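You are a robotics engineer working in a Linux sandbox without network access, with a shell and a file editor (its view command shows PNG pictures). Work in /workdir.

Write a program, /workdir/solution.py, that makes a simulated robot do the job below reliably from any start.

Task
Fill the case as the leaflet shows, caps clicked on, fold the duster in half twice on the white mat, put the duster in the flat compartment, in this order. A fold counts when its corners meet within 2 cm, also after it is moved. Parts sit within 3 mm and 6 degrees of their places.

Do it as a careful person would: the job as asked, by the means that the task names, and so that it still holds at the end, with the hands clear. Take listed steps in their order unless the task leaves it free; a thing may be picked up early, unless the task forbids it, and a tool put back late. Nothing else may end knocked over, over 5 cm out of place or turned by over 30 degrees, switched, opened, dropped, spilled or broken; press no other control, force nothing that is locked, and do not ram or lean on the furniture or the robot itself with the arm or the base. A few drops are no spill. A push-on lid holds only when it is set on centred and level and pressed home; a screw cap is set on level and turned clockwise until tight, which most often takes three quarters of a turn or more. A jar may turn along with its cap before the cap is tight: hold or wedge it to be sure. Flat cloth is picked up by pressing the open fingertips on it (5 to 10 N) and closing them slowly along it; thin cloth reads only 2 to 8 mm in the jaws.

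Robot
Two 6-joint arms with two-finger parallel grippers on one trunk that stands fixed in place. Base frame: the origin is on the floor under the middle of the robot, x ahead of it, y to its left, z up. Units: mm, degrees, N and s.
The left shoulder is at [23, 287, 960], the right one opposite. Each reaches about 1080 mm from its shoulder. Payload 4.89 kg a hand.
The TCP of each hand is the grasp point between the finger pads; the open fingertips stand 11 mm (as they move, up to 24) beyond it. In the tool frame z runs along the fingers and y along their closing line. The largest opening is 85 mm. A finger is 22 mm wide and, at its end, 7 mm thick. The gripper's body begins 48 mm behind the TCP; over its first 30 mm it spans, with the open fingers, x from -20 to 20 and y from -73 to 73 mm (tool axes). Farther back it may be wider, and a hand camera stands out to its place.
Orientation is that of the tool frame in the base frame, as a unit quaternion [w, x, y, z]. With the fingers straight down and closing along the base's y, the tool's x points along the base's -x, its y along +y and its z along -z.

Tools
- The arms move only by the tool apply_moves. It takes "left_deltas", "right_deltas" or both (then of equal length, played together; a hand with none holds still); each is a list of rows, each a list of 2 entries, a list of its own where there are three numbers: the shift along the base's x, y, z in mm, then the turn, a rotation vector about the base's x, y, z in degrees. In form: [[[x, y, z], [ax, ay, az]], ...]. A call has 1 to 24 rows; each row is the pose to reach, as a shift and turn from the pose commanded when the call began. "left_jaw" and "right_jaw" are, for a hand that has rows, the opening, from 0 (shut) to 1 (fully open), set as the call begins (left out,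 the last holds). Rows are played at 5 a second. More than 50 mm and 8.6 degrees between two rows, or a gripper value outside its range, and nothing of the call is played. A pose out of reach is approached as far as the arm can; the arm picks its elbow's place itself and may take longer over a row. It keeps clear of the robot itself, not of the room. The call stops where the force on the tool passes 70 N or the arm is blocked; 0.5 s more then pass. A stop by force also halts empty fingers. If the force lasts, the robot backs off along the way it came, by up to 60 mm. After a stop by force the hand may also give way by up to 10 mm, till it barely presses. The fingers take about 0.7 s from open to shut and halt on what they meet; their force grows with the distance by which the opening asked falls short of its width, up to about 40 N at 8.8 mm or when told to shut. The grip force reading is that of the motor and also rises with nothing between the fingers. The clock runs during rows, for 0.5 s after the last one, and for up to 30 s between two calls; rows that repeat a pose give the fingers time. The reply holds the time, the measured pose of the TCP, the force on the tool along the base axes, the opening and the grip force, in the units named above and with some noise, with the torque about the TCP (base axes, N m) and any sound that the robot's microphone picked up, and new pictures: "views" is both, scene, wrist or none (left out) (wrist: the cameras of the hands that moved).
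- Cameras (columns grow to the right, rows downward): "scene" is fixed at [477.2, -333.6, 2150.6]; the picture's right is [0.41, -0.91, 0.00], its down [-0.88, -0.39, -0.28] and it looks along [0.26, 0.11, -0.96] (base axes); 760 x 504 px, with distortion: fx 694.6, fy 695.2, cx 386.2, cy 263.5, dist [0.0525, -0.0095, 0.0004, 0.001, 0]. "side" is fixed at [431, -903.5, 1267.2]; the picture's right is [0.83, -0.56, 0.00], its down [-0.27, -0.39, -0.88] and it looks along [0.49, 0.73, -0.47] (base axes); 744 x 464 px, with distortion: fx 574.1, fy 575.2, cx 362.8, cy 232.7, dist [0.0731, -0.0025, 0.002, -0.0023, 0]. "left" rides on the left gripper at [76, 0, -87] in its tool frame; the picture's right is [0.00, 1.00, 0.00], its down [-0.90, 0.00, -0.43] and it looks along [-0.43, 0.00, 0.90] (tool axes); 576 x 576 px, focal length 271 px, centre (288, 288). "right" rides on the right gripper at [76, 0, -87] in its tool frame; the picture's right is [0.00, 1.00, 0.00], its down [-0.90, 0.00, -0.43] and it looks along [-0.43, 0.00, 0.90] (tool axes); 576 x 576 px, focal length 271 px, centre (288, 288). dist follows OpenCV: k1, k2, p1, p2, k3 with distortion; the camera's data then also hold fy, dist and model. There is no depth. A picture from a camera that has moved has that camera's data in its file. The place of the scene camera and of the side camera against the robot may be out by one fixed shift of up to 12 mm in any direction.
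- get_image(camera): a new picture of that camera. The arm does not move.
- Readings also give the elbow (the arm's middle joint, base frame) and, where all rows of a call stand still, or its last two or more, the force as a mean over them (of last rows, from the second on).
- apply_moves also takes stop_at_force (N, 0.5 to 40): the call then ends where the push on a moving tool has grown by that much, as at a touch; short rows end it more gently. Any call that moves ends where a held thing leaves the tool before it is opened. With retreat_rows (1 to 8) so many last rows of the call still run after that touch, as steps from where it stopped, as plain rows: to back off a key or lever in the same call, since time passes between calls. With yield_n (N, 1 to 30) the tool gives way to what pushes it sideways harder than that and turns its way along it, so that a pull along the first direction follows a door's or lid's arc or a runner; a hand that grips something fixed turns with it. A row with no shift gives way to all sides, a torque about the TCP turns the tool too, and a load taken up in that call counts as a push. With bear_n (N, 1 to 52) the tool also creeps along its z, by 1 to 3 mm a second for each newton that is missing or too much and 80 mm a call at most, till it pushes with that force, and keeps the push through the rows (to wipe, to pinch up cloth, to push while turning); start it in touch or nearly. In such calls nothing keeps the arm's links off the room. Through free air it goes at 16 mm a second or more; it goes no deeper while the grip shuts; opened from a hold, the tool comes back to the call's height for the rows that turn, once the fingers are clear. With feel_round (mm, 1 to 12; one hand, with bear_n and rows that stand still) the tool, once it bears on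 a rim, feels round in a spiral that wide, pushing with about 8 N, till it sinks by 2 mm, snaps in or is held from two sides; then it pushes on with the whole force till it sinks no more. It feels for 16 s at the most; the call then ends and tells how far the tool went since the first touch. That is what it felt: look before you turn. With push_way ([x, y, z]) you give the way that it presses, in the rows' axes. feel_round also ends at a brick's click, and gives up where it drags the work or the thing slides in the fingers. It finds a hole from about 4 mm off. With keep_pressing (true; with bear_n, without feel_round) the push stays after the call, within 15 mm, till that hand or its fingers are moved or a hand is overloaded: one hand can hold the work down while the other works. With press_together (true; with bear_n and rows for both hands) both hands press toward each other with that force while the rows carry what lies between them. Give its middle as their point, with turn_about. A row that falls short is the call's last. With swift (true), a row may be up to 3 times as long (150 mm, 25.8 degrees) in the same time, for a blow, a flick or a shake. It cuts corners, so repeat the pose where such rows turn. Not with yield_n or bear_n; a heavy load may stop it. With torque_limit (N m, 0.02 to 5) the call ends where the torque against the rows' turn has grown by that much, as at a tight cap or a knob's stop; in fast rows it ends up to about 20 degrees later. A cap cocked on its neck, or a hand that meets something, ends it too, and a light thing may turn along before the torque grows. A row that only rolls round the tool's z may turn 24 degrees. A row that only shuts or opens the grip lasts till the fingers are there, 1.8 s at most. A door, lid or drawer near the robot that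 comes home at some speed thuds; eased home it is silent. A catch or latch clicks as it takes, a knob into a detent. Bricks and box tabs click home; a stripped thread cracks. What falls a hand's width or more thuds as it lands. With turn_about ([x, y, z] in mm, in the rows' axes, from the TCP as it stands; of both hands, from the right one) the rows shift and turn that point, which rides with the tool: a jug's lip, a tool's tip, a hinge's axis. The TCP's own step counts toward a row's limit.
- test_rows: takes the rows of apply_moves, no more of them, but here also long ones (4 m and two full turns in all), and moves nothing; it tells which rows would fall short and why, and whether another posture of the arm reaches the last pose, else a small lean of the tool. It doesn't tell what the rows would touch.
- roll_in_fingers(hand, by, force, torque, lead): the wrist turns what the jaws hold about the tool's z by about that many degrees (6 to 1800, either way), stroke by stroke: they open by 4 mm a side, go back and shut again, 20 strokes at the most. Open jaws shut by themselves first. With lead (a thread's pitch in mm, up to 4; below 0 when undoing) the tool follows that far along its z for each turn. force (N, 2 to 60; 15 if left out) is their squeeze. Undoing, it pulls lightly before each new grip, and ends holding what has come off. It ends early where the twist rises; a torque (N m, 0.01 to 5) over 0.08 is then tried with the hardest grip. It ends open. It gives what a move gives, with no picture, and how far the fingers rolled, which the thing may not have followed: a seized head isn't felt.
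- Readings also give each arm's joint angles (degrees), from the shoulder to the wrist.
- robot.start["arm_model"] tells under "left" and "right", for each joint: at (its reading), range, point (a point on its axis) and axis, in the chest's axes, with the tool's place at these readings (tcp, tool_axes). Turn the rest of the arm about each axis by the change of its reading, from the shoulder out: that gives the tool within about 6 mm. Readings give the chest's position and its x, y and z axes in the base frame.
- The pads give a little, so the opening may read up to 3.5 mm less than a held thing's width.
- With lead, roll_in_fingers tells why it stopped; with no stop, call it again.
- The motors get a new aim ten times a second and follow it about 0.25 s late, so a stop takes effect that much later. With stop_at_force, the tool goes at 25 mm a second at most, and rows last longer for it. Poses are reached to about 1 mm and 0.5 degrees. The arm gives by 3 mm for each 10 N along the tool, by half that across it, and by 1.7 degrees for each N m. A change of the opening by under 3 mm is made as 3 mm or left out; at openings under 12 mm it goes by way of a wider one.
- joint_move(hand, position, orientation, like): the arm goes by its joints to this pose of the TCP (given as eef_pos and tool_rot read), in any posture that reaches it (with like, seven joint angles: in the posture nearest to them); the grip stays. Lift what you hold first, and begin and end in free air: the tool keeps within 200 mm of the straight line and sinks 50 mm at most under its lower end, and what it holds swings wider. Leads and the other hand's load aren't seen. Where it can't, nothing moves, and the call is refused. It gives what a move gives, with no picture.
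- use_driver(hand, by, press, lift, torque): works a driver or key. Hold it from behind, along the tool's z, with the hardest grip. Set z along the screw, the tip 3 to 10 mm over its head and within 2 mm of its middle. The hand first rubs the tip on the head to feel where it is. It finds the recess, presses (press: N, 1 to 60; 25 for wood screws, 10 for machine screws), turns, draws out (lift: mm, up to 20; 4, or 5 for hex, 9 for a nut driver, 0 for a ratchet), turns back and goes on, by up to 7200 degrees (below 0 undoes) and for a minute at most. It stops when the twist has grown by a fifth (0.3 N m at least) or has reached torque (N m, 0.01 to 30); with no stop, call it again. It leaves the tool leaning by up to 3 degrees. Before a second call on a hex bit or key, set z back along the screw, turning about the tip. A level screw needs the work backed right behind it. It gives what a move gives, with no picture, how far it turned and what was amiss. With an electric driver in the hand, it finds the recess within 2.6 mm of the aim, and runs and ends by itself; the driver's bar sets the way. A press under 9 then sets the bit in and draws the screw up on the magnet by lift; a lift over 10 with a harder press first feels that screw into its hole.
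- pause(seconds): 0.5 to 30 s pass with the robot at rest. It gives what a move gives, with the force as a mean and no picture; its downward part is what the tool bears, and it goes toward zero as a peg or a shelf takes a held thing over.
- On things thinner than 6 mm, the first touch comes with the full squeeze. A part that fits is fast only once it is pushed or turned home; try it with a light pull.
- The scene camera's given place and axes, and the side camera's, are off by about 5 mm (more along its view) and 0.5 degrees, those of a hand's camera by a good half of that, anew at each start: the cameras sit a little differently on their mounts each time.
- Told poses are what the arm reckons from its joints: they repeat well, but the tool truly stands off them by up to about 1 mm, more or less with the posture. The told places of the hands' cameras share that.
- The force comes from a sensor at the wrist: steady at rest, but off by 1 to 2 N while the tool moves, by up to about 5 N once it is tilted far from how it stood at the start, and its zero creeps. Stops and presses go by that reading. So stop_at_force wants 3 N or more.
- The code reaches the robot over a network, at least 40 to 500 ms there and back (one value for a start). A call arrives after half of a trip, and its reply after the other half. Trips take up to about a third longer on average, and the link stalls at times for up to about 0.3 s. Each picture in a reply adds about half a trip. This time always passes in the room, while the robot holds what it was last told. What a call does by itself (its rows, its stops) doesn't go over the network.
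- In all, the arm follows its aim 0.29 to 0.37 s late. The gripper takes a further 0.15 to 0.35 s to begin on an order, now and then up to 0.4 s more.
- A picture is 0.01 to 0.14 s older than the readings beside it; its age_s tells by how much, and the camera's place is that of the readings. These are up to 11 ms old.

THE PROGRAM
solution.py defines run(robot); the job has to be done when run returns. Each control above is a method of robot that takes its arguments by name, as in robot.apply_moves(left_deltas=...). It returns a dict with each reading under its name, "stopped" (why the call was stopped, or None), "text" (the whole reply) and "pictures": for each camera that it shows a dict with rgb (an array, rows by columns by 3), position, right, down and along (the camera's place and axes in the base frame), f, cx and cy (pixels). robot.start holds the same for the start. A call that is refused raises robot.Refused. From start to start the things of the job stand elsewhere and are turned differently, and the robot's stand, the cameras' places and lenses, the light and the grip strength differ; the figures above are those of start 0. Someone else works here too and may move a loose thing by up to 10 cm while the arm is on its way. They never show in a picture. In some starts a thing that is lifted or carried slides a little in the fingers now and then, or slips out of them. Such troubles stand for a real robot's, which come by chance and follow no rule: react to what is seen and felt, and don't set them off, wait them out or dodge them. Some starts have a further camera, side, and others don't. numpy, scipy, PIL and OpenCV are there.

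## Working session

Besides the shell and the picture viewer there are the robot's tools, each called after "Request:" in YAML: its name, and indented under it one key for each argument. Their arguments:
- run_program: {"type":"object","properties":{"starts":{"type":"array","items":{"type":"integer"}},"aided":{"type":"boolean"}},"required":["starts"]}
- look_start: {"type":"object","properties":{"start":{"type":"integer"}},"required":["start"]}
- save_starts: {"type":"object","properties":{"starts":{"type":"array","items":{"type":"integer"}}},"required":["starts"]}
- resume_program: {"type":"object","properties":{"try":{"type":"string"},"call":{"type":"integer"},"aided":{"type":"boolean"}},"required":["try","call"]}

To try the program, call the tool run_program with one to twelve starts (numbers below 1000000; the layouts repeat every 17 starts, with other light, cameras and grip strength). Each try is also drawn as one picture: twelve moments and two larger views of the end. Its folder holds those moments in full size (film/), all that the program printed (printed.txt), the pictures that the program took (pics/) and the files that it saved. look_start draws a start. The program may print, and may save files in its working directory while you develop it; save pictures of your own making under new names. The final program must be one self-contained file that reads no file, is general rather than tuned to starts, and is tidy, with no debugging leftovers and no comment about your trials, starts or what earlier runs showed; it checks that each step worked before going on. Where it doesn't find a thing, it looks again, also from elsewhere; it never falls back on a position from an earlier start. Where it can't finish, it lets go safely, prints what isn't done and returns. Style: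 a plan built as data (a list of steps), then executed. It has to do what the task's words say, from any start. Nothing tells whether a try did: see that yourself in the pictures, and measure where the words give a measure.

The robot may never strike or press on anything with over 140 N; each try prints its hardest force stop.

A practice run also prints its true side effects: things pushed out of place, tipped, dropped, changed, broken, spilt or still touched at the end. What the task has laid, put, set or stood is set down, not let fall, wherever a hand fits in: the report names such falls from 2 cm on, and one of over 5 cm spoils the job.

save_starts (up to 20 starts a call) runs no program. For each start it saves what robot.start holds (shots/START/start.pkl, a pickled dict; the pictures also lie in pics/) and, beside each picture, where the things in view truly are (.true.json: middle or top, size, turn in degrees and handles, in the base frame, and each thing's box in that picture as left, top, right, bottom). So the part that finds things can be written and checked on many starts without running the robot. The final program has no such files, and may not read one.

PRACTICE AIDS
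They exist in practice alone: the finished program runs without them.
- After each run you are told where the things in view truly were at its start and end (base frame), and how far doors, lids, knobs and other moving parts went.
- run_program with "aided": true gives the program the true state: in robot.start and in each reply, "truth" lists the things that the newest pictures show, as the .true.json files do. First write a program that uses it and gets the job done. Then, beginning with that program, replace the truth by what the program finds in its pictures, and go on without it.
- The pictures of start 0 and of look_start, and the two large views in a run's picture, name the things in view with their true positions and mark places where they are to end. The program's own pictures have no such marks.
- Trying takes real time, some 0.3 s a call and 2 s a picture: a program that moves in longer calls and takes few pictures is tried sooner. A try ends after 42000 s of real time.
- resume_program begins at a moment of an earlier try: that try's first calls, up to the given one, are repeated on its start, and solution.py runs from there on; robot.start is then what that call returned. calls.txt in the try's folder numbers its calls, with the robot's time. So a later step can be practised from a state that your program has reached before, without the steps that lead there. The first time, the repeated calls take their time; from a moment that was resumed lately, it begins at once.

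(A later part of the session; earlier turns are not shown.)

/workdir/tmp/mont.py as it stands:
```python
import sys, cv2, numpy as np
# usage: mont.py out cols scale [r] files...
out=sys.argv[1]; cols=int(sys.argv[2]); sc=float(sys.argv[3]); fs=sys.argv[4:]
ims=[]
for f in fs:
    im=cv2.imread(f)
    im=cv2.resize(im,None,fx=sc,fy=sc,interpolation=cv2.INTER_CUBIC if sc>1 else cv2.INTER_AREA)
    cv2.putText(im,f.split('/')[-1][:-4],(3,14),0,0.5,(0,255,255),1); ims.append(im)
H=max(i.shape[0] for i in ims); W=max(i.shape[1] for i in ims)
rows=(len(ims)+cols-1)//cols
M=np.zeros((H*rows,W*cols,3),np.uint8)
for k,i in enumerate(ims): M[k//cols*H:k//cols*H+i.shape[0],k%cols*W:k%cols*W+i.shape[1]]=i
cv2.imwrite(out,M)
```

Request:
run_program:
  starts: [18,26,28]
  aided: true

```text
start 18: the program ran to its end; ended at 633 s after 306 calls; force stops 0; side effects: none; picture: runs/059_start18/film.png
truly, at the start (base frame, mm): eyepiece case middle [679.0, -10.0, 752.0], turned -88.0 degrees; red eyepiece middle [665.0, -167.0, 771.0], turned -5.0 degrees; yellow eyepiece middle [810.0, -174.0, 771.0], turned 110.0 degrees; blue eyepiece middle [635.0, -371.0, 771.0], turned -83.0 degrees; brass extender tube middle [597.0, -161.0, 779.0], turned 17.0 degrees; lens fluid bottle middle [556.0, -246.0, 780.0], turned -95.0 degrees; orange dust blower middle [814.0, -251.0, 791.0], turned -73.0 degrees; white eye cap middle [802.0, -395.0, 747.0], turned -50.0 degrees; white eye cap middle [620.0, -291.0, 747.0], turned -146.0 degrees; white eye cap middle [533.0, -339.0, 747.0], turned -59.0 degrees; green tube cap middle [714.0, -262.0, 747.0], turned -122.0 degrees; teal bottle cap middle [738.0, -369.0, 747.0], turned -68.0 degrees; duster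 middle [609.0, 322.0, 758.0], its own corners [[568.0, 381.0, 743.0], [611.0, 316.0, 743.0], [703.0, 233.0, 743.0], [584.0, 268.0, 743.0]], 19% lying open; white mat top [690.0, 300.0, 742.0], turned -90.0 degrees; flat compartment top [613.0, -13.0, 745.0], turned -88.0 degrees
truly, at the end (base frame, mm): eyepiece case middle [679.0, -10.0, 752.0], turned -88.0 degrees; red eyepiece middle [665.0, -167.0, 771.0], turned -5.0 degrees; yellow eyepiece middle [810.0, -174.0, 771.0], turned 110.0 degrees; blue eyepiece middle [635.0, -371.0, 771.0], turned -83.0 degrees; brass extender tube middle [597.0, -161.0, 779.0], turned 17.0 degrees; lens fluid bottle middle [556.0, -246.0, 780.0], turned -95.0 degrees; orange dust blower middle [814.0, -251.0, 791.0], turned -73.0 degrees; white eye cap middle [802.0, -395.0, 747.0], turned -50.0 degrees; white eye cap middle [620.0, -291.0, 747.0], turned -146.0 degrees; white eye cap middle [533.0, -339.0, 747.0], turned -59.0 degrees; green tube cap middle [714.0, -262.0, 747.0], turned -122.0 degrees; teal bottle cap middle [738.0, -369.0, 747.0], turned -68.0 degrees; duster middle [602.0, -7.0, 748.0], its own corners [[656.0, 63.0, 756.0], [660.0, 61.0, 746.0], [659.0, 61.0, 747.0], [668.0, 61.0, 748.0]], 26% lying open; white mat top [690.0, 300.0, 742.0], turned -90.0 degrees; flat compartment top [613.0, -13.0, 745.0], turned -88.0 degrees
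Could not fold it in half again: the halves do not lie on each other.
Done.

start 26: the program ran to its end; ended at 321 s after 162 calls; force stops 0; side effects: none; picture: runs/059_start26/film.png
truly, at the start (base frame, mm): eyepiece case middle [778.0, -107.0, 752.0], turned -90.0 degrees; red eyepiece middle [643.0, -353.0, 771.0], turned -162.0 degrees; yellow eyepiece middle [746.0, -294.0, 771.0], turned 19.0 degrees; blue eyepiece middle [684.0, -515.0, 771.0], turned -82.0 degrees; brass extender tube middle [712.0, -406.0, 779.0], turned 133.0 degrees; lens fluid bottle middle [645.0, -262.0, 780.0], turned 43.0 degrees; orange dust blower middle [842.0, -304.0, 791.0], turned 114.0 degrees; white eye cap middle [853.0, -410.0, 747.0], turned -128.0 degrees; white eye cap middle [747.0, -527.0, 747.0], turned -79.0 degrees; white eye cap middle [827.0, -480.0, 747.0], turned 3.0 degrees; green tube cap middle [572.0, -299.0, 747.0], turned -48.0 degrees; teal bottle cap middle [585.0, -396.0, 747.0], turned -65.0 degrees; duster middle [761.0, 246.0, 763.0], its own corners [[758.0, 330.0, 743.0], [792.0, 251.0, 743.0], [798.0, 130.0, 743.0], [719.0, 229.0, 742.0]], 19% lying open; white mat top [740.0, 200.0, 742.0], turned -90.0 degrees; flat compartment top [712.0, -107.0, 745.0], turned -90.0 degrees
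truly, at the end (base frame, mm): eyepiece case middle [778.0, -107.0, 752.0], turned -90.0 degrees; red eyepiece middle [643.0, -353.0, 771.0], turned -162.0 degrees; yellow eyepiece middle [746.0, -294.0, 771.0], turned 19.0 degrees; blue eyepiece middle [684.0, -515.0, 771.0], turned -82.0 degrees; brass extender tube middle [712.0, -406.0, 779.0], turned 133.0 degrees; lens fluid bottle middle [645.0, -262.0, 780.0], turned 43.0 degrees; orange dust blower middle [842.0, -304.0, 791.0], turned 114.0 degrees; white eye cap middle [853.0, -410.0, 747.0], turned -128.0 degrees; white eye cap middle [747.0, -527.0, 747.0], turned -79.0 degrees; white eye cap middle [827.0, -480.0, 747.0], turned 3.0 degrees; green tube cap middle [572.0, -299.0, 747.0], turned -48.0 degrees; teal bottle cap middle [585.0, -396.0, 747.0], turned -65.0 degrees; duster middle [702.0, -104.0, 750.0], its own corners [[761.0, -18.0, 751.0], [743.0, -162.0, 755.0], [766.0, -44.0, 748.0], [762.0, -21.0, 746.0]], 27% lying open; white mat top [740.0, 200.0, 742.0], turned -90.0 degrees; flat compartment top [712.0, -107.0, 745.0], turned -90.0 degrees
Done.

start 28: the program ran to its end; ended at 274 s after 123 calls; force stops 0; side effects: none; picture: runs/059_start28/film.png
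truly, at the start (base frame, mm): eyepiece case middle [770.0, 9.0, 752.0], turned -89.0 degrees; red eyepiece middle [849.0, -280.0, 771.0], turned 157.0 degrees; yellow eyepiece middle [827.0, -176.0, 771.0], turned -127.0 degrees; blue eyepiece middle [717.0, -277.0, 771.0], turned -16.0 degrees; brass extender tube middle [884.0, -412.0, 779.0], turned 15.0 degrees; lens fluid bottle middle [653.0, -278.0, 780.0], turned -25.0 degrees; orange dust blower middle [690.0, -205.0, 791.0], turned -51.0 degrees; white eye cap middle [619.0, -221.0, 747.0], turned -13.0 degrees; white eye cap middle [673.0, -416.0, 747.0], turned 161.0 degrees; white eye cap middle [759.0, -378.0, 747.0], turned -67.0 degrees; green tube cap middle [936.0, -280.0, 747.0], turned -129.0 degrees; teal bottle cap middle [617.0, -153.0, 747.0], turned -75.0 degrees; duster middle [761.0, 274.0, 761.0], its own corners [[726.0, 353.0, 743.0], [768.0, 281.0, 742.0], [838.0, 182.0, 743.0], [731.0, 239.0, 759.0]], 19% lying open; white mat top [790.0, 300.0, 742.0], turned -90.0 degrees; flat compartment top [704.0, 8.0, 745.0], turned -89.0 degrees
truly, at the end (base frame, mm): eyepiece case middle [770.0, 9.0, 752.0], turned -89.0 degrees; red eyepiece middle [849.0, -280.0, 771.0], turned 157.0 degrees; yellow eyepiece middle [827.0, -176.0, 771.0], turned -127.0 degrees; blue eyepiece middle [717.0, -277.0, 771.0], turned -16.0 degrees; brass extender tube middle [884.0, -412.0, 779.0], turned 15.0 degrees; lens fluid bottle middle [653.0, -278.0, 780.0], turned -25.0 degrees; orange dust blower middle [690.0, -205.0, 791.0], turned -51.0 degrees; white eye cap middle [619.0, -221.0, 747.0], turned -13.0 degrees; white eye cap middle [673.0, -416.0, 747.0], turned 161.0 degrees; white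 eye cap middle [759.0, -378.0, 747.0], turned -67.0 degrees; green tube cap middle [936.0, -280.0, 747.0], turned -129.0 degrees; teal bottle cap middle [617.0, -153.0, 747.0], turned -75.0 degrees; duster middle [777.0, 335.0, 747.0], its own corners [[691.0, 363.0, 744.0], [812.0, 155.0, 745.0], [641.0, 309.0, 752.0], [811.0, 518.0, 741.0]], 56% lying open; white mat top [790.0, 300.0, 742.0], turned -90.0 degrees; flat compartment top [704.0, 8.0, 745.0], turned -89.0 degrees
Could not spread the duster: it does not lie flat.
Could not spread the duster: it could not be hung up by two corners.
Could not spread the duster: it could not be hung up by two corners.
Not done: spread the duster; fold the duster in half; fold it in half again; put it in the compartment
```

```bash
cd /workdir && N=0 python3 tmp/sum.py 059 2>&1 | cut -c1-260 | head -120
```

```text
== 059_start18
 locate_mat
spread [o022 0.18]
 pluck (True, 'L2.3/30')
   o037 len 275 end [ 46 9 -271] bearing -55 true 1 [14 0 -2]  catch (True, 19, '', 'R8.7/29', [13, -3, 3])
   o052 len 271 end [ -2 3 -271] bearing 65 true 3 [32 -4 -0]  catch (True, 19, '', 'L2/30', [34, -3, 28])
   o066 len 295 end [ 47 -53 -286] bearing -35 true 1 [-2 1 -1]  catch (True, 19, 'tent', 'R1.7/30', [23, 2, 17])
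   o080 len 348 end [ -58 9 -343] bearing 40 true 3 [-3 2 -3]  catch (True, 19, '', 'L1.7/30', [18, 1, 0])
   o094 len 353 end [ 22 -53 -348] bearing 30 true 1 [-2 1 -2]  catch (True, 19, 'tent', 'R1.7/30', [19, -0, 0])
NOTE level span 327 [[-34, -8, -174], [27, -191, -1], [7, 7, -174], [-50, 183, 0]]
lay_triangle unroll [o106 0.55] stroke [o113 0.81] stroke [o120 0.93] [259,256,269,271] gaps [5,41,9,2]  [[-88,2,1],[9,1,8],[-2,0,0],[8,-3,-1]] mis9.2
halve L2.0/30(-0.0 0) R2.0/29(0.0 0) lay_halves lay_halves [o143 0.50] [138,271,132,269] gaps [1,0,4,1] [3,9,265,268,269,272] [[-1,5,2],[0,10,31],[-4,5,24],[-2,2,1]] mis6.4
quarter take_end lean 0 L0.0/24 [o157 0.44] [133,241,134,238] gaps [1,2,5,1] [3,7,212,214,215,218] [[-2,4,2],[0,31,11],[-3,28,17],[-3,1,1]] mis29.6
NOTE Could not fold it in half again: the halves do not lie on each other.
spread [o159 0.46] L2.0/30(0.3 0)
 pluck (True, 'L2/29')
   o176 len 244 end [ 50 13 -239] bearing -65 true 3 [ 2 2 -1]  catch (True, 19, '', 'R1.7/30', [20, -0, 6])
   o191 len 313 end [ -33 47 -308] bearing -25 true 1 [ 30 -4 -45]  catch (True, 19, 'tent', 'L1.7/29', [64, 1, -7])
   o205 len 309 end [ 25 -52 -304] bearing 20 true 3 [-3 -0 -3]  catch (True, 19, 'tent', 'R1.7/30', [15, 0, -6])
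   o219 len 349 end [ -10 56 -344] bearing 5 true 1 [-2 0 -3]  catch (True, 19, 'tent', 'L1.7/30', [21, -0, -1])
NOTE level span 324 [[12, -1, -165], [-50, 185, 0], [-47, -6, -176], [20, -191, 1]]
lay_triangle unroll [o231 0.52] stroke [o238 0.78] stroke [o245 0.92] [269,259,256,270] gaps [4,7,46,4]  [[0,1,3],[5,1,6],[-96,13,7],[8,3,2]] mis6.8
halve L2.0/30(0.0 0) R3.5/6(0.2 0) lay_halves lay_halves [o268 0.48] [133,263,134,271] gaps [9,2,5,0] [2,30,251,253,264,265] [[-16,1,11],[-1,1,1],[-2,3,1],[0,15,32]] mis9.3
quarter <<#277 STOP 2 (left hand): the held thing left the tool>> take_end lean 0 L2.0/30 [o285 0.26] [137,132,142,139] gaps [1,2,6,11] [2,10,11,13,14,22] [[-17,4,9],[-8,-4,1],[-9,-2,1],[2,-3,1]] short0 mis11.3
stow take_fold True D23 L3.2/30 [o303 0.26] [134,136,143,137] gaps [0,3,5,8] [1,8,9,10,11,15] [[-12,1,14],[-8,-1,4],[-9,-1,5],[0,-1,6]] short0 mis8.0 put_back
NOTE Done.
== 059_start26
 locate_mat
spread [o022 0.19]
 pluck (True, 'L1.5/29')
   o034 len 289 end [ 32 29 -286] bearing 10 true 1 [ 2 -0 -0]  catch (True, 19, '', 'R1.5/29', [19, -0, 7])
   o048 len 268 end [ -26 47 -263] bearing -75 true 2 [ 8 -85 27]  catch (True, 19, 'tent', 'L2/29', [-4, -69, 15])
   o062 len 265 end [ -9 -30 -264] bearing 20 true 1 [-0 -1 -1]  catch (True, 19, 'tent', 'R1.5/29', [17, -0, 1])
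   o076 len 356 end [ -2 57 -351] bearing -50 true 3 [-6 2 -1]  catch (True, 19, 'tent', 'L1.5/28', [17, 0, -2])
NOTE level span 333 [[-31, -5, -173], [26, -192, 1], [17, 8, -171], [-53, 184, 1]]
lay_triangle unroll [o088 0.53] stroke [o095 0.80] stroke [o102 0.91] [254,255,270,269] gaps [5,41,7,2]  [[-90,-1,1],[8,-2,1],[-2,-1,0],[7,-1,-1]] mis7.1
halve L2.0/29(-0.1 0) R4.1/5(0.0 0) lay_halves lay_halves [o125 0.49] [139,267,129,264] gaps [0,1,1,1] [6,10,265,267,269,272] [[-1,5,6],[0,5,22],[-6,0,16],[-1,2,1]] mis6.6
quarter take_end lean 0 L1.5/29 [o142 0.27] [142,145,129,140] gaps [2,3,1,2] [6,23,26,120,143,146] [[2,3,6],[-30,5,11],[2,-23,3],[2,0,1]] short0 mis10.4
stow take_fold True D23 L4.3/3 [o159 0.27] [139,146,131,141] gaps [1,4,1,2] [6,23,27,120,143,145] [[-1,2,9],[-31,4,13],[4,-24,6],[0,-1,4]] short0 mis11.2 put_back
NOTE Done.
== 059_start28
 locate_mat
spread [o022 0.18]
 pluck (True, 'L1.6/33')
   o034 len 305 end [ -18 -29 -303] bearing -25 true 1 [-2 -4 -2]  catch (True, 19, '', 'R1.9/33', [3, -0, -12])
   o048 len 280 end [ 16 47 -276] bearing 80 true 3 [-52 -88 27]  catch (True, 19, 'tent', 'L1.9/28', [-3, -75, 43])
   o063 len 285 end [ -59 -19 -278] bearing -65 true 1 [10 5 0]  catch (True, 19, '', 'R1.9/33', [10, -1, 14])
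   o078 len 346 end [ 24 53 -341] bearing 10 true 3 [-3 1 -1]  catch (True, 19, 'tent', 'L1.6/33', [17, 0, 3])
NOTE level span 323 [[0, 24, -180], [30, -175, -1], [19, -16, -164], [-40, 182, 1]]
lay_triangle unroll [o091 0.48] stroke [o098 0.63]
NOTE Could not spread the duster: it does not lie flat.
spread [o100 0.63] (False, 'L0.0/23(0.1 0)
 pluck (False, 'L0/23')
NOTE Could not spread the duster: it could not be hung up by two corners.
spread [o112 0.60] (False, 'L0.0/26(-0.2 0)
 pluck (False, 'L0/26')
NOTE Could not spread the duster: it could not be hung up by two corners. put_back
NOTE Not done: spread the duster; fold the duster in half; fold it in half again; put it in the compartment
```

```bash
cd /workdir; grep -h "take_end lean" runs/05[4-9]*/log.txt | sort | uniq -c; for r in 059_start26 059_start18; do echo == $r; grep -n -A16 "===== quarter" runs/$r/log.txt | head -20 | cut -c1-260; done
```

```text
      2   >> take_end lean 0 L0.0/24
      1   >> take_end lean 0 L0.0/35
      1   >> take_end lean 0 L1.5/29
      1   >> take_end lean 0 L1.7/37
      1   >> take_end lean 0 L1.9/33
      1   >> take_end lean 0 L2.0/28
      1   >> take_end lean 0 L2.0/29
      1   >> take_end lean 0 L2.0/30
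      1   >> take_end lean 0 L2.4/31
      1   >> take_end lean 0 L2.5/43
      1   >> take_end lean 0 L2.8/13
      2   >> take_end lean 22 L2.0/34
== 059_start26
161:===== quarter []
162-#126 t=258 r=2488 take_end/follow_case  l[ 789.7 -107.3  928.5] F[0 0 0] g85.3/0 r[ 300.4 -679.9 1079.7] F[0 1 1] g85.3/0 [[759,235,748],[761,-32,764],[755,-37,758],[759,232,743]] 0.51 z768 
163-#127 t=258 r=2489 take_end/follow_case get_image [[759,235,748],[761,-32,764],[755,-37,758],[759,232,743]] 0.51 z768 
164-  >> follow_case (array([ 776.9, -107.1]), -0.4)
165-#128 t=260 r=2494 _tke/take_end  l[697.5 -33.1 816.7] F[0 0 1] g60.3/0 [[759,235,748],[761,-32,764],[755,-37,758],[759,232,743]] 0.51 z768 
166-#129 t=262 r=2498 _tke/take_end  l[696.4 -32.3 785.9] F[ 0 -1  2] g60.3/0 [[759,235,748],[761,-32,764],[755,-37,758],[759,232,743]] 0.51 z768 
167-#130 t=264 r=2513 _tke/take_end  l[696.8  -7.8 799.6] F[ 0 -1  1] g60.3/0 [[759,235,748],[758,-16,783],[752,-20,784],[759,232,743]] 0.47 z785 
168-#131 t=265 r=2521 _tke/take_end  l[697.  -15.7 796.1] F[0 0 1] g44.4/0 [[759,235,748],[760,-6,781],[754,-8,782],[759,232,743]] 0.47 z782 
169-#132 t=267 r=2529 _tke/take_end  l[696.9 -22.  792.4] F[0 0 2] g30.4/0 [[759,235,748],[760,-6,781],[754,-8,782],[759,232,743]] 0.47 z782 
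170-#133 t=269 r=2540 _tke/take_end  l[696.8 -27.1 788.5] F[0 0 2] g16.4/0 [[759,235,748],[759,-6,781],[753,-9,782],[759,232,743]] 0.47 z782 
171-#134 t=271 r=2554 _tke/take_end  l[696.4 -30.8 783.8] F[ 1 -1  1] g4.8/0 [[759,235,748],[757,-11,781],[753,-13,781],[759,232,743]] 0.47 z782 
172-#135 t=272 r=2569 _tke/take_end  l[697.3 -29.4 784.2] F[-2  8  8] g1.5/29 [[759,235,748],[757,-8,780],[754,-8,781],[759,232,743]] 0.47 z782 
173-  >> take_end lean 0 L1.5/29
174-#136 t=276 r=2611 quarter/carry  l[701.4 225.  767.4] F[ 2  1 -1] g1.5/29 [[759,235,748],[736,94,755],[759,215,748],[759,232,743]] 0.27 z768 
175-#137 t=279 r=2625 quarter  l[701.3 218.  774.6] F[ 2  1 -1] g19.6/0 [[759,235,748],[736,91,753],[759,209,745],[759,232,743]] 0.28 z766 
176-#138 t=280 r=2631 quarter  l[700.8 254.  783.2] F[ 1  0 -1] g19.6/0 [[759,235,748],[736,91,753],[759,209,745],[759,232,743]] 0.28 z766 
177-#139 t=282 r=2633 quarter/let_go  l[700.8 254.  783.2] F[ 1  1 -1] g23.7/0 [[759,235,748],[736,91,753],[759,209,745],[759,232,743]] 0.28 z766 
== 059_start18
181:===== quarter []
182-#144 t=310 r=2952 take_end/follow_case  l[719.3  -9.7 923.4] F[-1  0  0] g85.3/0 r[ 300.3 -679.4 1080.3] F[0 0 0] g85.3/0 [[643,331,744],[657,65,773],[653,60,766],[642,328,743]] 0.50 z773 
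183-#145 t=310 r=2954 take_end/follow_case get_image [[643,331,744],[657,65,773],[653,60,766],[642,328,743]] 0.50 z773 
184-  >> follow_case (array([677.3, -10.7]), 2.3)
185-#146 t=313 r=2960 _tke/take_end  l[593.3  57.5 816.6] F[1 0 0] g60.3/0 [[643,331,744],[657,65,773],[653,60,766],[642,328,743]] 0.50 z773 
186-#147 t=314 r=2964 _tke/take_end  l[592.4  56.2 786.1] F[ 1  0 -1] g60.3/0 [[643,331,744],[657,65,773],[653,60,766],[642,328,743]] 0.50 z773 
187-#148 t=317 r=2978 _tke/take_end  l[590.6  85.1 799.8] F[ 2  0 -1] g60.3/0 [[643,331,744],[654,99,776],[651,95,778],[642,328,743]] 0.45 z779 
188-#149 t=318 r=2986 _tke/take_end  l[592.1  76.4 796.4] F[1 0 0] g44.4/0 [[643,331,744],[653,117,753],[650,114,759],[642,328,743]] 0.45 z761 
189-#150 t=319 r=2990 _tke/take_end  l[591.3  71.1 792.5] F[ 2  0 -1] g30.4/0 [[643,331,744],[653,117,753],[650,114,759],[642,328,743]] 0.45 z761 
190-#151 t=321 r=2994 _tke/take_end  l[592.7  64.8 788.1] F[2 0 0] g16.5/0 [[643,331,744],[653,117,753],[650,114,759],[642,328,743]] 0.45 z761 
191-#152 t=322 r=2996 _tke/take_end  l[591.7  61.6 783.8] F[2 0 0] g4.9/0 [[643,331,744],[653,117,753],[650,114,759],[642,328,743]] 0.45 z761 
192-#153 t=324 r=3000 _tke/take_end  l[592.7  60.  781.9] F[2 0 0] g0.0/24 [[643,331,744],[653,117,753],[650,114,759],[642,328,743]] 0.45 z761 
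193-  >> take_end lean 0 L0.0/24
194-#154 t=326 r=3004 quarter/let_go  l[592.7  60.  782. ] F[1 0 0] g29.9/0 [[643,331,744],[653,117,753],[650,114,759],[642,328,743]] 0.45 z761 
195-#155 t=327 r=3007 quarter/let_go  l[592.7  60.1 841.9] F[ 2  0 -1] g29.9/0 [[643,331,744],[653,117,753],[650,114,759],[642,328,743]] 0.45 z761 
196-#156 t=330 r=3013 check_halves/look  l[630.4 148.6 953.9] F[0 0 0] g84.7/0 r[ 300.6 -680.  1080. ] F[0 0 0] g85.3/0 [[643,331,744],[653,117,753],[650,114,759],[642,328,743]] 0.45 z761 
197-#157 t=330 r=3015 check_halves/look get_image [[643,331,744],[653,117,753],[650,114,759],[642,328,743]] 0.45 z761 
--
347:===== quarter []
348-#269 t=568 r=5543 take_end/follow_case  l[719.7  -9.1 923.9] F[0 0 0] g85.3/0 r[ 300.8 -679.6 1080.4] F[0 0 0] g85.3/0 [[632,61,753],[645,324,743],[644,326,743],[648,75,774]] 0.49 z784 
```

```bash
cd /workdir && python3 tmp/mont.py tmp/m.png 4 0.7 runs/059_start26/o125.png runs/059_start26/o142.png runs/059_start26/o159.png runs/059_start18/o143.png runs/059_start18/o157.png runs/059_start28/o091.png runs/059_start28/o100.png runs/059_start28/o112.png; cat tmp/zoom.py
```

```text
import sys,pickle,numpy as np,cv2
exec(open('/workdir/solution.py').read().split('# ================================================================ dev')[0])
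class Pl:
    def __init__(s,d): s.rgb=d['rgb'].astype(np.float32); s.seen=d['seen']; s.origin=d['origin']; s.scale=d['scale']
    place=Plan.place; cell=Plan.cell
ims=[]
for f in sys.argv[1:]:
    d=pickle.load(open('/workdir/runs/'+f+'.pkl','rb')); p=Pl(d); o=Outline(p)
    c=p.cell(o.middle).astype(int); H=95
    g=p.rgb.mean(-1); m=np.median(g[c[1]-30:c[1]+30,c[0]-30:c[0]+30])
    im=np.clip((g/m-0.55)/0.7*255,0,255).astype(np.uint8)[c[1]-H:c[1]+H,c[0]-H:c[0]+H]
    im=cv2.cvtColor(cv2.resize(im,None,fx=2.5,fy=2.5,interpolation=cv2.INTER_CUBIC),cv2.COLOR_GRAY2BGR)
    for t in (d['true'] if d['true'] is not None else []): cv2.circle(im,tuple(((p.cell(t)-c+H+.5)*2.5).astype(int).tolist()),3,(0,0,255),1)
    im=np.ascontiguousarray(im.transpose(1,0,2)[::-1,::-1]); cv2.putText(im,f,(5,15),0,0.5,(0,200,0),1); ims.append(im)
while len(ims)%4: ims.append(ims[0]*0)
cv2.imwrite('/workdir/tmp/m.png',np.vstack([np.hstack(ims[i:i+4]) for i in range(0,len(ims),4)]))
```

View /workdir/tmp/m.png

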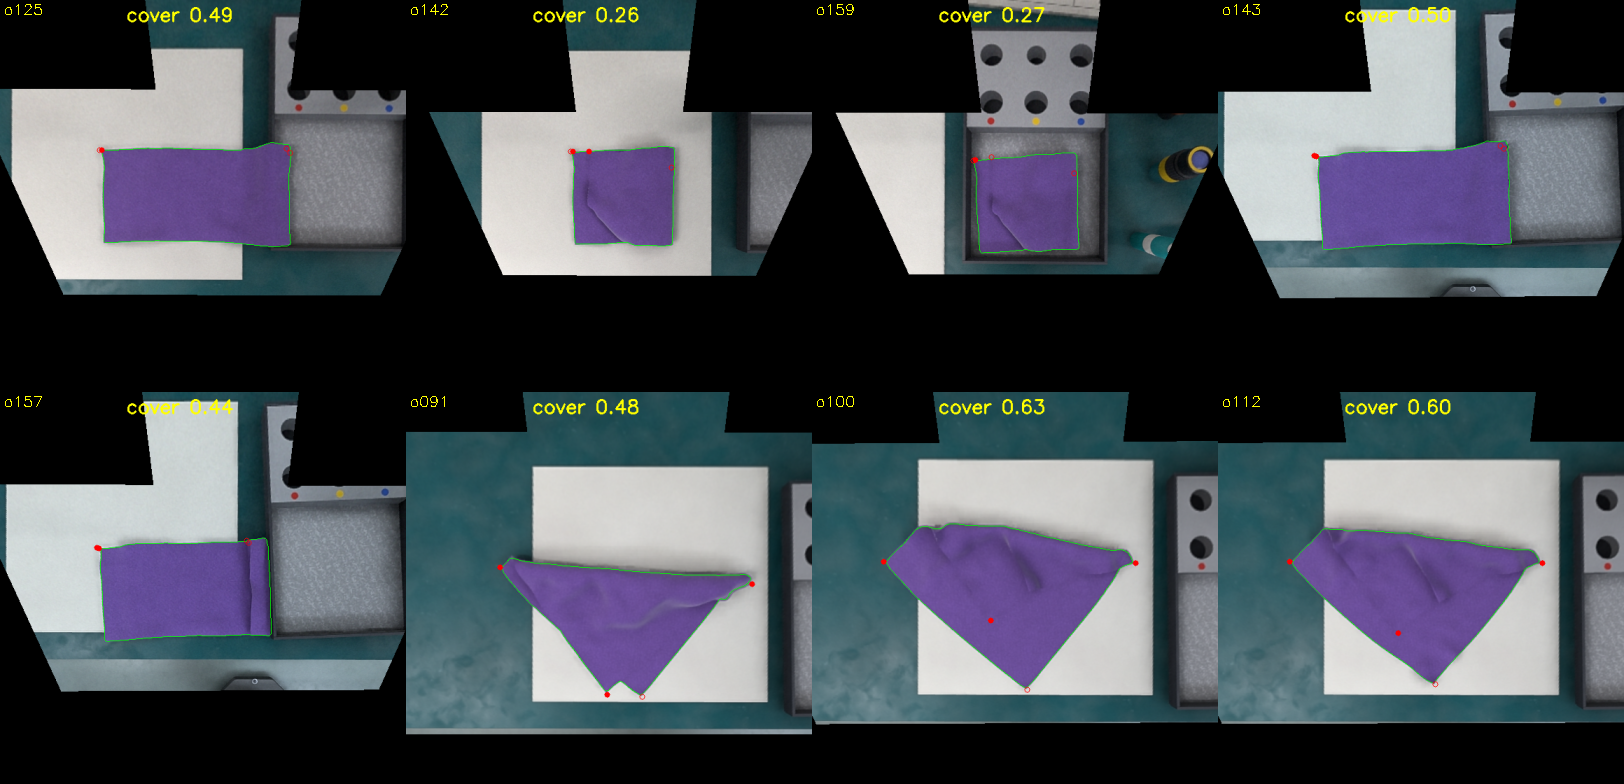

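```bash
cd /workdir && for f in runs/05[4-9]*/log.txt; do grep -n "take_end lean" $f | while IFS=: read n rest; do echo "$f $rest"; sed -n "$((n-8))p;$((n-6))p;$((n-5))p;$((n-2))p;$((n-1))p;$((n+1))p" $f | sed 's/ t=[0-9]* r=[0-9]*//; s/[_a-z]*\/[_a-z]* //' | cut -c1-170; done; done 2>&1 | head -110
```

```text
runs/056_start8/log.txt   >> take_end lean 0 L0.0/35
  >> follow_case (array([776.8,  -6.5]), -7.6)
#334  l[713.   73.2 782.7] F[1 0 2] g44.5/0 [[812,331,743],[775,70,752],[746,78,746],[809,327,743]] 0.49 z769 
#335  l[716.1  92.9 795.8] F[ 2 -1  1] g44.5/0 [[811,330,743],[762,70,773],[744,74,755],[809,327,743]] 0.49 z782 
#338  l[714.3  78.2 783.3] F[1 0 2] g4.8/0 [[811,330,743],[763,70,771],[744,75,752],[809,327,743]] 0.49 z779 
#339  l[713.5  76.  782.2] F[1 0 1] g0.0/35 [[812,331,743],[770,71,764],[746,74,754],[809,327,743]] 0.49 z773 STOP 4 (left hand): the held thing left the tool
#340  l[713.6  76.  782.2] F[1 0 2] g30.0/0 [[811,331,743],[766,71,759],[747,75,752],[809,327,743]] 0.49 z785 
runs/056_start8/log.txt   >> take_end lean 0 L2.5/43
  >> follow_case (array([777. ,  -6.5]), -7.6)
#347  l[711.3  71.2 783.6] F[2 0 2] g44.5/0 [[811,331,743],[772,68,759],[746,74,754],[809,327,743]] 0.49 z769 
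#348  l[715.4  93.7 795.8] F[ 2 -1  1] g44.5/0 [[811,330,743],[766,68,766],[743,72,763],[809,327,743]] 0.49 z778 
#351  l[713.   77.9 784. ] F[1 0 2] g4.8/0 [[811,331,743],[765,65,766],[743,78,754],[809,327,743]] 0.49 z778 
#352  l[713.   77.4 784.8] F[1 3 7] g2.5/43 [[811,331,743],[764,65,769],[744,82,753],[809,327,743]] 0.48 z780 
#353  l[749.1 346.1 767.7] F[-2 -1  0] g2.0/43 [[811,332,744],[803,342,759],[774,312,762],[809,327,743]] 0.25 z786 
runs/057_start17/log.txt   >> take_end lean 22 L2.0/34
  >> follow_case (array([ 878.9, -169.7]), -6.3)
#104  l[792.8 -94.6 783.8] F[ 0 -1  2] g44.5/0 [[898,179,745],[869,-87,768],[861,-92,771],[897,175,743]] 0.50 z776 
#105  l[795.6 -71.3 797.4] F[ 0 -1  2] g44.5/0 [[898,178,745],[870,-80,776],[862,-82,781],[897,175,743]] 0.49 z781 
#108  l[793.1 -86.2 785.1] F[ 0 -1  2] g4.9/0 [[898,178,745],[870,-80,775],[863,-82,778],[897,175,743]] 0.49 z778 
#109  l[793.  -87.6 783.8] F[ 0 -1  3] g2.0/34 [[898,178,745],[868,-89,768],[861,-92,770],[897,175,743]] 0.49 z775 
#110  l[838.7 188.3 770.1] F[-1  0 -1] g2.0/34 [[898,178,745],[885,164,750],[889,170,755],[897,175,743]] 0.25 z772 
runs/057_start20/log.txt   >> take_end lean 0 L2.4/31
  >> follow_case (array([ 438.3, -254.2]), -1.2)
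#115  l[ 358.7 -184.1  782.7] F[-2  0  0] g43.8/0 [[419,-179,766],[423,-170,770],[427,95,744],[425,90,743]] 0.50 z779 
#116  l[ 359.  -161.6  796.4] F[-1  0  0] g43.8/0 [[422,-158,777],[427,-155,769],[427,95,744],[425,90,743]] 0.47 z785 
#119  l[ 359.4 -176.6  783.7] F[-1  0  0] g5.6/0 [[422,-161,776],[426,-155,769],[427,95,744],[425,90,743]] 0.48 z785 
#120  l[ 358.  -178.7  784.6] F[-1  4  7] g2.4/31 [[420,-173,775],[423,-164,775],[427,95,744],[425,90,743]] 0.48 z783 
#121  l[367.3  99.2 767.6] F[ 0 -1  0] g2.1/31 [[429,92,747],[433,83,745],[426,95,744],[425,90,743]] 0.25 z761 
runs/057_start21/log.txt   >> take_end lean 0 L1.7/37
  >> follow_case (array([679.3,   5.1]), -0.8)
#132  l[589.2  73.8 783.1] F[ 0 -2  1] g44.4/0 [[610,72,752],[660,100,773],[668,352,744],[663,333,743]] 0.50 z790 
#133  l[590.1  97.6 796.5] F[ 0 -1 -1] g44.4/0 [[609,83,753],[661,105,767],[668,352,744],[663,333,743]] 0.49 z792 
#136  l[589.8  82.2 784.4] F[ 0 -2  0] g4.8/0 [[611,79,752],[662,105,767],[668,352,744],[663,333,743]] 0.49 z791 
#137  l[589.1  79.6 782.7] F[ 0 -3  1] g1.7/37 [[608,78,746],[657,83,760],[669,350,744],[663,332,743]] 0.50 z789 
#138  l[606.  358.4 769.7] F[-3  2  1] g1.7/37 [[677,205,743],[676,342,743],[670,347,743],[664,329,742]] 0.31 z775 
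runs/057_start26/log.txt   >> take_end lean 0 L0.0/24
  >> follow_case (array([ 777. , -106.9]), -0.4)
#129  l[695.2 -35.6 782.6] F[ 0 -1  1] g44.0/0 [[760,240,744],[761,-16,780],[756,-17,779],[758,239,743]] 0.49 z781 
#130  l[695.4 -15.4 796.7] F[-1  0  1] g44.0/0 [[760,240,744],[760,-2,769],[754,-4,769],[758,239,743]] 0.45 z772 
#133  l[694.9 -30.6 784.2] F[0 0 2] g4.3/0 [[760,240,744],[759,-2,770],[754,-4,769],[758,239,743]] 0.45 z771 
#134  l[695.6 -32.6 782.1] F[0 0 1] g0.0/24 [[760,240,744],[759,-2,770],[754,-4,769],[758,239,743]] 0.45 z771 
#135  l[695.7 -32.6 782.2] F[0 0 2] g30.0/0 [[760,240,744],[759,-2,770],[754,-4,769],[758,239,743]] 0.45 z771 
runs/057_start28/log.txt   >> take_end lean 0 L1.9/33
  >> follow_case (array([768.5,  10.9]), 0.7)
#117  l[663.4  74.4 783.1] F[ 0 -1  1] g43.9/0 [[743,344,744],[724,78,760],[724,78,759],[743,344,743]] 0.50 z773 
#118  l[663.3  99.9 796.2] F[0 0 0] g43.9/0 [[743,344,744],[721,90,783],[720,88,782],[743,344,743]] 0.48 z786 
#121  l[663.6  85.3 784.1] F[0 0 0] g4.3/0 [[743,344,744],[722,103,783],[723,102,781],[743,344,743]] 0.46 z783 
#122  l[663.7  86.5 784.1] F[-1  8  7] g1.9/33 [[743,344,744],[722,105,783],[723,104,781],[743,344,743]] 0.46 z783 
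#123  l[683.5 352.  767.9] F[-1  0  0] g1.6/33 [[743,344,744],[741,337,745],[741,339,746],[743,345,743]] 0.26 z758 
runs/058_start17/log.txt   >> take_end lean 22 L2.0/34
#103  l[795.6 -90.3 818.3] F[ 0 -1  2] g60.5/0 [[898,174,744],[868,-92,766],[862,-96,762],[894,171,743]] 0.50 z778 
#105  l[798.2 -62.9 801.5] F[ 0 -2  2] g60.5/0 [[898,174,744],[869,-85,775],[862,-87,778],[894,171,743]] 0.49 z781 
#106  l[796.6 -70.6 797.7] F[ 0 -2  2] g44.5/0 [[898,174,744],[869,-85,776],[862,-87,779],[894,171,743]] 0.49 z782 
#109  l[793.6 -85.5 785.8] F[ 0 -1  2] g4.9/0 [[898,174,744],[871,-83,778],[863,-84,781],[894,171,743]] 0.49 z781 
#110  l[794.4 -87.8 784.1] F[ 0 -1  3] g2.0/34 [[898,174,744],[870,-87,775],[863,-88,779],[894,171,743]] 0.49 z779 
#111  l[839.6 197.4 770.1] F[-1  0 -2] g2.0/34 [[898,174,744],[899,176,745],[896,180,744],[894,171,743]] 0.26 z776 
runs/058_start22/log.txt   >> take_end lean 0 L2.0/29
#103  l[625.4  82.5 817. ] F[ 1 -1  0] g60.5/0 [[688,351,744],[687,83,768],[685,80,767],[684,350,743]] 0.51 z768 
#105  l[625.1 108.4 800.1] F[ 0 -1 -1] g60.5/0 [[688,351,744],[684,92,782],[681,90,783],[684,350,743]] 0.49 z786 
#106  l[624.9 100.2 796.3] F[0 0 0] g44.5/0 [[688,351,744],[684,94,783],[681,93,784],[684,350,743]] 0.48 z784 
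#109  l[624.3  85.1 784.5] F[1 0 0] g4.9/0 [[688,351,744],[684,90,781],[681,89,781],[684,350,743]] 0.48 z781 
#110  l[625.4  83.2 782. ] F[ 0 -1  1] g2.0/29 [[688,351,744],[684,85,775],[680,83,775],[684,350,743]] 0.49 z775 
#111  l[626.8 355.9 769.6] F[0 0 0] g2.0/29 [[688,351,744],[686,353,756],[682,354,759],[684,350,743]] 0.26 z765 
runs/058_start26/log.txt   >> take_end lean 0 L2.0/28
#131  l[697.  -33.6 816.5] F[0 0 1] g60.1/0 [[760,236,744],[759,-35,764],[756,-36,762],[758,233,743]] 0.50 z767 
#133  l[697.5  -7.4 799.3] F[0 0 1] g60.1/0 [[760,236,744],[757,-28,777],[753,-29,776],[758,233,743]] 0.48 z786 
#134  l[697.7 -15.5 796.3] F[0 0 1] g44.0/0 [[760,236,744],[757,-28,777],[753,-29,776],[758,233,743]] 0.48 z786 
#137  l[697.2 -30.8 783.9] F[0 0 2] g4.3/0 [[760,236,744],[760,-27,778],[755,-27,777],[758,233,743]] 0.49 z778 
#138  l[697.4 -32.3 782.1] F[0 0 3] g2.0/28 [[760,236,744],[759,-32,773],[754,-32,771],[758,233,743]] 0.49 z777 
#139  l[701.6 251.6 770.5] F[ 1  0 -1] g2.0/28 [[760,236,744],[764,252,752],[758,250,756],[757,233,743]] 0.26 z774 
runs/058_start32/log.txt   >> take_end lean 0 L2.8/13
#103  l[695.6 -24.7 816.7] F[ 2  0 -1] g60.4/0 [[769,243,744],[760,-24,767],[755,-29,766],[766,241,743]] 0.49 z769 
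#105  l[696.8   3.  799.2] F[ 1  0 -1] g60.4/0 [[769,243,744],[756,-22,774],[750,-25,775],[766,241,743]] 0.48 z787 
#106  l[695.7  -5.7 796.2] F[ 2  0 -1] g44.4/0 [[769,243,744],[755,-23,773],[749,-26,773],[766,241,743]] 0.48 z786 
#109  l[694.9 -19.9 783.9] F[ 1  0 -1] g9.6/20 [[769,243,744],[757,-22,774],[751,-25,776],[766,241,743]] 0.48 z782 
#110  l[696.2 -22.  783.9] F[1 2 3] g2.8/13 [[769,243,744],[760,-20,777],[754,-24,778],[766,241,743]] 0.48 z779 
#111  l[711.  262.7 768.6] F[-1 -1  1] g2.4/10 [[769,243,744],[774,259,751],[769,261,759],[766,241,743]] 0.27 z766 
runs/059_start18/log.txt   >> take_end lean 0 L0.0/24
#146  l[593.3  57.5 816.6] F[1 0 0] g60.3/0 [[643,331,744],[657,65,773],[653,60,766],[642,328,743]] 0.50 z773 
#148  l[590.6  85.1 799.8] F[ 2  0 -1] g60.3/0 [[643,331,744],[654,99,776],[651,95,778],[642,328,743]] 0.45 z779 
#149  l[592.1  76.4 796.4] F[1 0 0] g44.4/0 [[643,331,744],[653,117,753],[650,114,759],[642,328,743]] 0.45 z761 
#152  l[591.7  61.6 783.8] F[2 0 0] g4.9/0 [[643,331,744],[653,117,753],[650,114,759],[642,328,743]] 0.45 z761 
#153  l[592.7  60.  781.9] F[2 0 0] g0.0/24 [[643,331,744],[653,117,753],[650,114,759],[642,328,743]] 0.45 z761 
#154  l[592.7  60.  782. ] F[1 0 0] g29.9/0 [[643,331,744],[653,117,753],[650,114,759],[642,328,743]] 0.45 z761 
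runs/059_start18/log.txt   >> take_end lean 0 L2.0/30
#271  l[587.   58.3 815.8] F[1 0 0] g60.3/0 [[632,61,753],[645,324,743],[644,326,743],[648,75,774]] 0.49 z784 
#273  l[585.2  84.1 799.7] F[ 2  0 -1] g60.3/0 [[628,62,773],[645,324,743],[644,326,743],[654,78,772]] 0.48 z787 
#274  l[586.3  77.  796.4] F[1 0 0] g44.4/0 [[627,62,774],[645,324,743],[644,326,743],[653,79,773]] 0.48 z788 
#277  l[586.8  61.1 784.9] F[2 0 0] g4.9/0 [[635,73,777],[645,324,743],[644,326,743],[654,84,772]] 0.48 z782 STOP 2 (left hand): the held thing left the tool
#278  l[586.4  59.5 782.4] F[2 0 0] g2.0/30 [[633,64,766],[645,324,743],[644,326,743],[651,72,772]] 0.48 z777 
#279  l[585.8 337.8 769.6] F[-3  1  1] g2.0/30 [[634,332,758],[645,325,743],[644,327,743],[654,327,744]] 0.26 z768 
runs/059_start26/log.txt   >> take_end lean 0 L1.5/29
#128  l[697.5 -33.1 816.7] F[0 0 1] g60.3/0 [[759,235,748],[761,-32,764],[755,-37,758],[759,232,743]] 0.51 z768 
#130  l[696.8  -7.8 799.6] F[ 0 -1  1] g60.3/0 [[759,235,748],[758,-16,783],[752,-20,784],[759,232,743]] 0.47 z785 
#131  l[697.  -15.7 796.1] F[0 0 1] g44.4/0 [[759,235,748],[760,-6,781],[754,-8,782],[759,232,743]] 0.47 z782 
#134  l[696.4 -30.8 783.8] F[ 1 -1  1] g4.8/0 [[759,235,748],[757,-11,781],[753,-13,781],[759,232,743]] 0.47 z782 
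#135  l[697.3 -29.4 784.2] F[-2  8  8] g1.5/29 [[759,235,748],[757,-8,780],[754,-8,781],[759,232,743]] 0.47 z782 
#136  l[701.4 225.  767.4] F[ 2  1 -1] g1.5/29 [[759,235,748],[736,94,755],[759,215,748],[759,232,743]] 0.27 z768 
```

```bash
cd /workdir && sed -n '/OUTLINE o100/,$p' runs/059_start28/log.txt | cut -c1-220 | head -50; sed -n '/^#269/,/^#280/p' runs/059_start18/log.txt | cut -c1-250
```

```text
OUTLINE o100 cover 0.630 whole True ear 127 
  QUAD sides [247, 238, 242, 276] gaps [7, 2, 109, 9] TRUE d  [[102,50,1],[-10,-5,1],[3,-2,5],[5,-4,-1]]
  >> misfit 68.4
#101 t=227 r=1942 pinch/set_down  l[719.3 324.2 801.9] F[ 0 -1  0] g55.9/0 [[728,365,743],[810,158,743],[629,313,747],[812,518,741]] 0.63 z783 
#102 t=229 r=1949 pinch/set_down  l[718.4 324.2 766.9] F[-1  0  0] g55.9/0 [[728,365,743],[810,158,743],[629,313,747],[812,518,741]] 0.63 z783 
#103 t=230 r=1958 set_down/bear  l[720.2 324.2 761.7] F[-4 -1 12] g57.6/4 [[728,365,743],[810,158,743],[630,313,747],[812,518,741]] 0.63 z783 
#104 t=232 r=1970 pinch/bear  l[720.  324.1 764.4] F[ 0 -1 14] g42.8/4 [[723,366,743],[810,157,743],[635,312,752],[812,518,741]] 0.62 z781 
#105 t=234 r=1988 pinch/bear  l[720.5 324.3 766. ] F[ 2 -1 13] g26.8/3 [[716,367,743],[810,157,743],[641,314,753],[812,518,741]] 0.60 z778 
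#106 t=235 r=2005 pinch/bear  l[718.8 323.9 766.4] F[ 3  0 12] g14.4/2 [[706,364,743],[811,156,743],[640,310,752],[812,518,741]] 0.59 z772 
#107 t=237 r=2018 pinch/bear  l[718.9 324.1 766.5] F[ 3 -2  8] g5.2/1 [[703,368,743],[811,156,744],[639,310,752],[812,518,741]] 0.58 z772 
#108 t=239 r=2036 pinch/bear  l[718.3 324.4 766.2] F[2 0 5] g0.0/23 [[699,370,743],[811,156,744],[639,310,752],[812,518,741]] 0.58 z770 
  >> pinch (False, 'L0.0/23(rise 0.1 lean 0)')
  >> pluck (False, 'L0.0/23')
NOTE Could not spread the duster: it could not be hung up by two corners.
===== spread []
#109 t=242 r=2060 put_down/let_go  l[718.4 324.3 766. ] F[1 0 0] g49.6/0 [[710,363,743],[810,157,743],[637,310,751],[812,518,741]] 0.60 z773 
#110 t=243 r=2066 put_down/let_go  l[717.  324.9 823. ] F[0 0 0] g49.6/0 [[710,363,743],[810,157,743],[637,310,751],[812,518,741]] 0.60 z773 
#111 t=247 r=2077 find/look  l[ 809.3  300.  1053.3] F[0 0 0] g85.2/0 r[ 299.2 -679.7 1080.2] F[0 0 0] g84.8/0 [[710,363,743],[810,157,743],[637,310,751],[812,518,741]] 0.60 z773 
#112 t=247 r=2079 find/look get_image [[710,363,743],[810,157,743],[637,310,751],[812,518,741]] 0.60 z773 
OUTLINE o112 cover 0.598 whole True ear 137 
  QUAD sides [241, 235, 247, 273] gaps [7, 2, 118, 11] TRUE d  [[78,49,1],[-9,-5,1],[5,-4,9],[6,-6,-1]]
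  >> misfit 68.6
#113 t=251 r=2090 pinch/set_down  l[724.4 323.9 801.7] F[ 0 -1  2] g56.4/0 [[710,363,743],[810,157,743],[637,310,751],[812,518,741]] 0.60 z773 
#114 t=253 r=2099 pinch/set_down  l[724.2 323.9 767. ] F[1 0 1] g56.4/0 [[710,363,743],[810,157,743],[637,310,751],[812,518,741]] 0.60 z773 
#115 t=256 r=2122 set_down/bear  l[724.4 324.  762.1] F[ 0  1 10] g56.9/2 [[710,363,743],[810,157,743],[638,310,751],[812,518,741]] 0.60 z773 
#116 t=258 r=2152 pinch/bear  l[724.2 323.9 764.6] F[-3  1 13] g42.8/4 [[705,365,743],[811,156,743],[644,311,753],[812,518,741]] 0.58 z772 
#117 t=260 r=2180 pinch/bear  l[725.3 323.5 766.2] F[ 0 -1 14] g27.1/1 [[698,365,743],[811,156,744],[648,311,759],[811,518,741]] 0.57 z771 
#118 t=262 r=2207 pinch/bear  l[724.3 323.2 766.8] F[ 2 -1 12] g14.4/2 [[694,362,744],[811,155,744],[647,309,754],[811,518,741]] 0.56 z771 
#119 t=263 r=2229 pinch/bear  l[723.2 324.  766.8] F[ 2 -2  8] g4.8/2 [[695,357,743],[812,155,744],[644,309,752],[811,518,741]] 0.55 z771 
#120 t=265 r=2255 pinch/bear  l[722.9 324.1 766.6] F[0 1 6] g0.0/26 [[696,353,743],[813,154,745],[644,309,752],[811,518,741]] 0.55 z772 
  >> pinch (False, 'L0.0/26(rise -0.2 lean 0)')
  >> pluck (False, 'L0.0/26')
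NOTE Could not spread the duster: it could not be hung up by two corners.
===== put_back []
#121 t=268 r=2283 put_down/let_go  l[722.9 324.  766.6] F[0 0 0] g49.9/0 [[691,363,744],[812,155,745],[641,309,752],[811,518,741]] 0.56 z770 
#122 t=269 r=2290 put_down/let_go  l[722.3 323.6 823. ] F[-1  0 -1] g49.9/0 [[691,363,744],[812,155,745],[641,309,752],[811,518,741]] 0.56 z770 
#123 t=274 r=2303 <lambda>  l[ 330.1  619.8 1080.2] F[ 0 -1  0] g49.9/0 r[ 300.3 -680.3 1079.9] F[0 0 1] g84.8/0 [[691,363,744],[812,155,745],[641,309,752],[811,518,741]] 0.56 z770 
NOTE Not done: spread the duster; fold the duster in half; fold it in half again; put it in the compartment
#269 t=568 r=5543 take_end/follow_case  l[719.7  -9.1 923.9] F[0 0 0] g85.3/0 r[ 300.8 -679.6 1080.4] F[0 0 0] g85.3/0 [[632,61,753],[645,324,743],[644,326,743],[648,75,774]] 0.49 z784 
#270 t=568 r=5544 take_end/follow_case get_image [[632,61,753],[645,324,743],[644,326,743],[648,75,774]] 0.49 z784 
  >> follow_case (array([677.6, -11. ]), 2.3)
#271 t=570 r=5550 _tke/take_end  l[587.   58.3 815.8] F[1 0 0] g60.3/0 [[632,61,753],[645,324,743],[644,326,743],[648,75,774]] 0.49 z784 
#272 t=572 r=5554 _tke/take_end  l[587.   58.2 786. ] F[ 1  0 -1] g60.3/0 [[632,61,753],[645,324,743],[644,326,743],[648,75,774]] 0.49 z784 
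#273 t=574 r=5571 _tke/take_end  l[585.2  84.1 799.7] F[ 2  0 -1] g60.3/0 [[628,62,773],[645,324,743],[644,326,743],[654,78,772]] 0.48 z787 
#274 t=576 r=5586 _tke/take_end  l[586.3  77.  796.4] F[1 0 0] g44.4/0 [[627,62,774],[645,324,743],[644,326,743],[653,79,773]] 0.48 z788 
#275 t=577 r=5601 _tke/take_end  l[586.3  69.5 792.3] F[ 2  0 -1] g30.4/0 [[630,69,778],[645,324,743],[644,326,743],[654,84,774]] 0.47 z785 
#276 t=578 r=5614 _tke/take_end  l[586.   64.9 787.4] F[1 0 0] g16.5/0 [[630,70,778],[645,324,743],[644,326,743],[653,84,774]] 0.47 z784 
#277 t=580 r=5632 _tke/take_end  l[586.8  61.1 784.9] F[2 0 0] g4.9/0 [[635,73,777],[645,324,743],[644,326,743],[654,84,772]] 0.48 z782 STOP 2 (left hand): the held thing left the tool
#278 t=582 r=5649 _tke/take_end  l[586.4  59.5 782.4] F[2 0 0] g2.0/30 [[633,64,766],[645,324,743],[644,326,743],[651,72,772]] 0.48 z777 
  >> take_end lean 0 L2.0/30
#279 t=586 r=5702 quarter/carry  l[585.8 337.8 769.6] F[-3  1  1] g2.0/30 [[634,332,758],[645,325,743],[644,327,743],[654,327,744]] 0.26 z768 
#280 t=587 r=5719 quarter  l[586.5 330.4 776.5] F[-3  1  0] g20.0/0 [[634,332,757],[645,325,743],[644,327,743],[654,326,744]] 0.26 z769 
```

```bash
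cd /workdir && python3 tmp/zoom.py 059_start26/o142 059_start26/o159 059_start18/o285 059_start18/o303 058_start17/o117 058_start17/o135 058_start22/o117 058_start22/o134 058_start26/o145 058_start26/o162 058_start32/o117 058_start32/o134; python3 -c "
import cv2; im=cv2.imread('/workdir/tmp/m.png'); cv2.imwrite('/workdir/tmp/m.png',cv2.resize(im,None,fx=.8,fy=.8,interpolation=cv2.INTER_AREA))"
```

```text
(no output)
```

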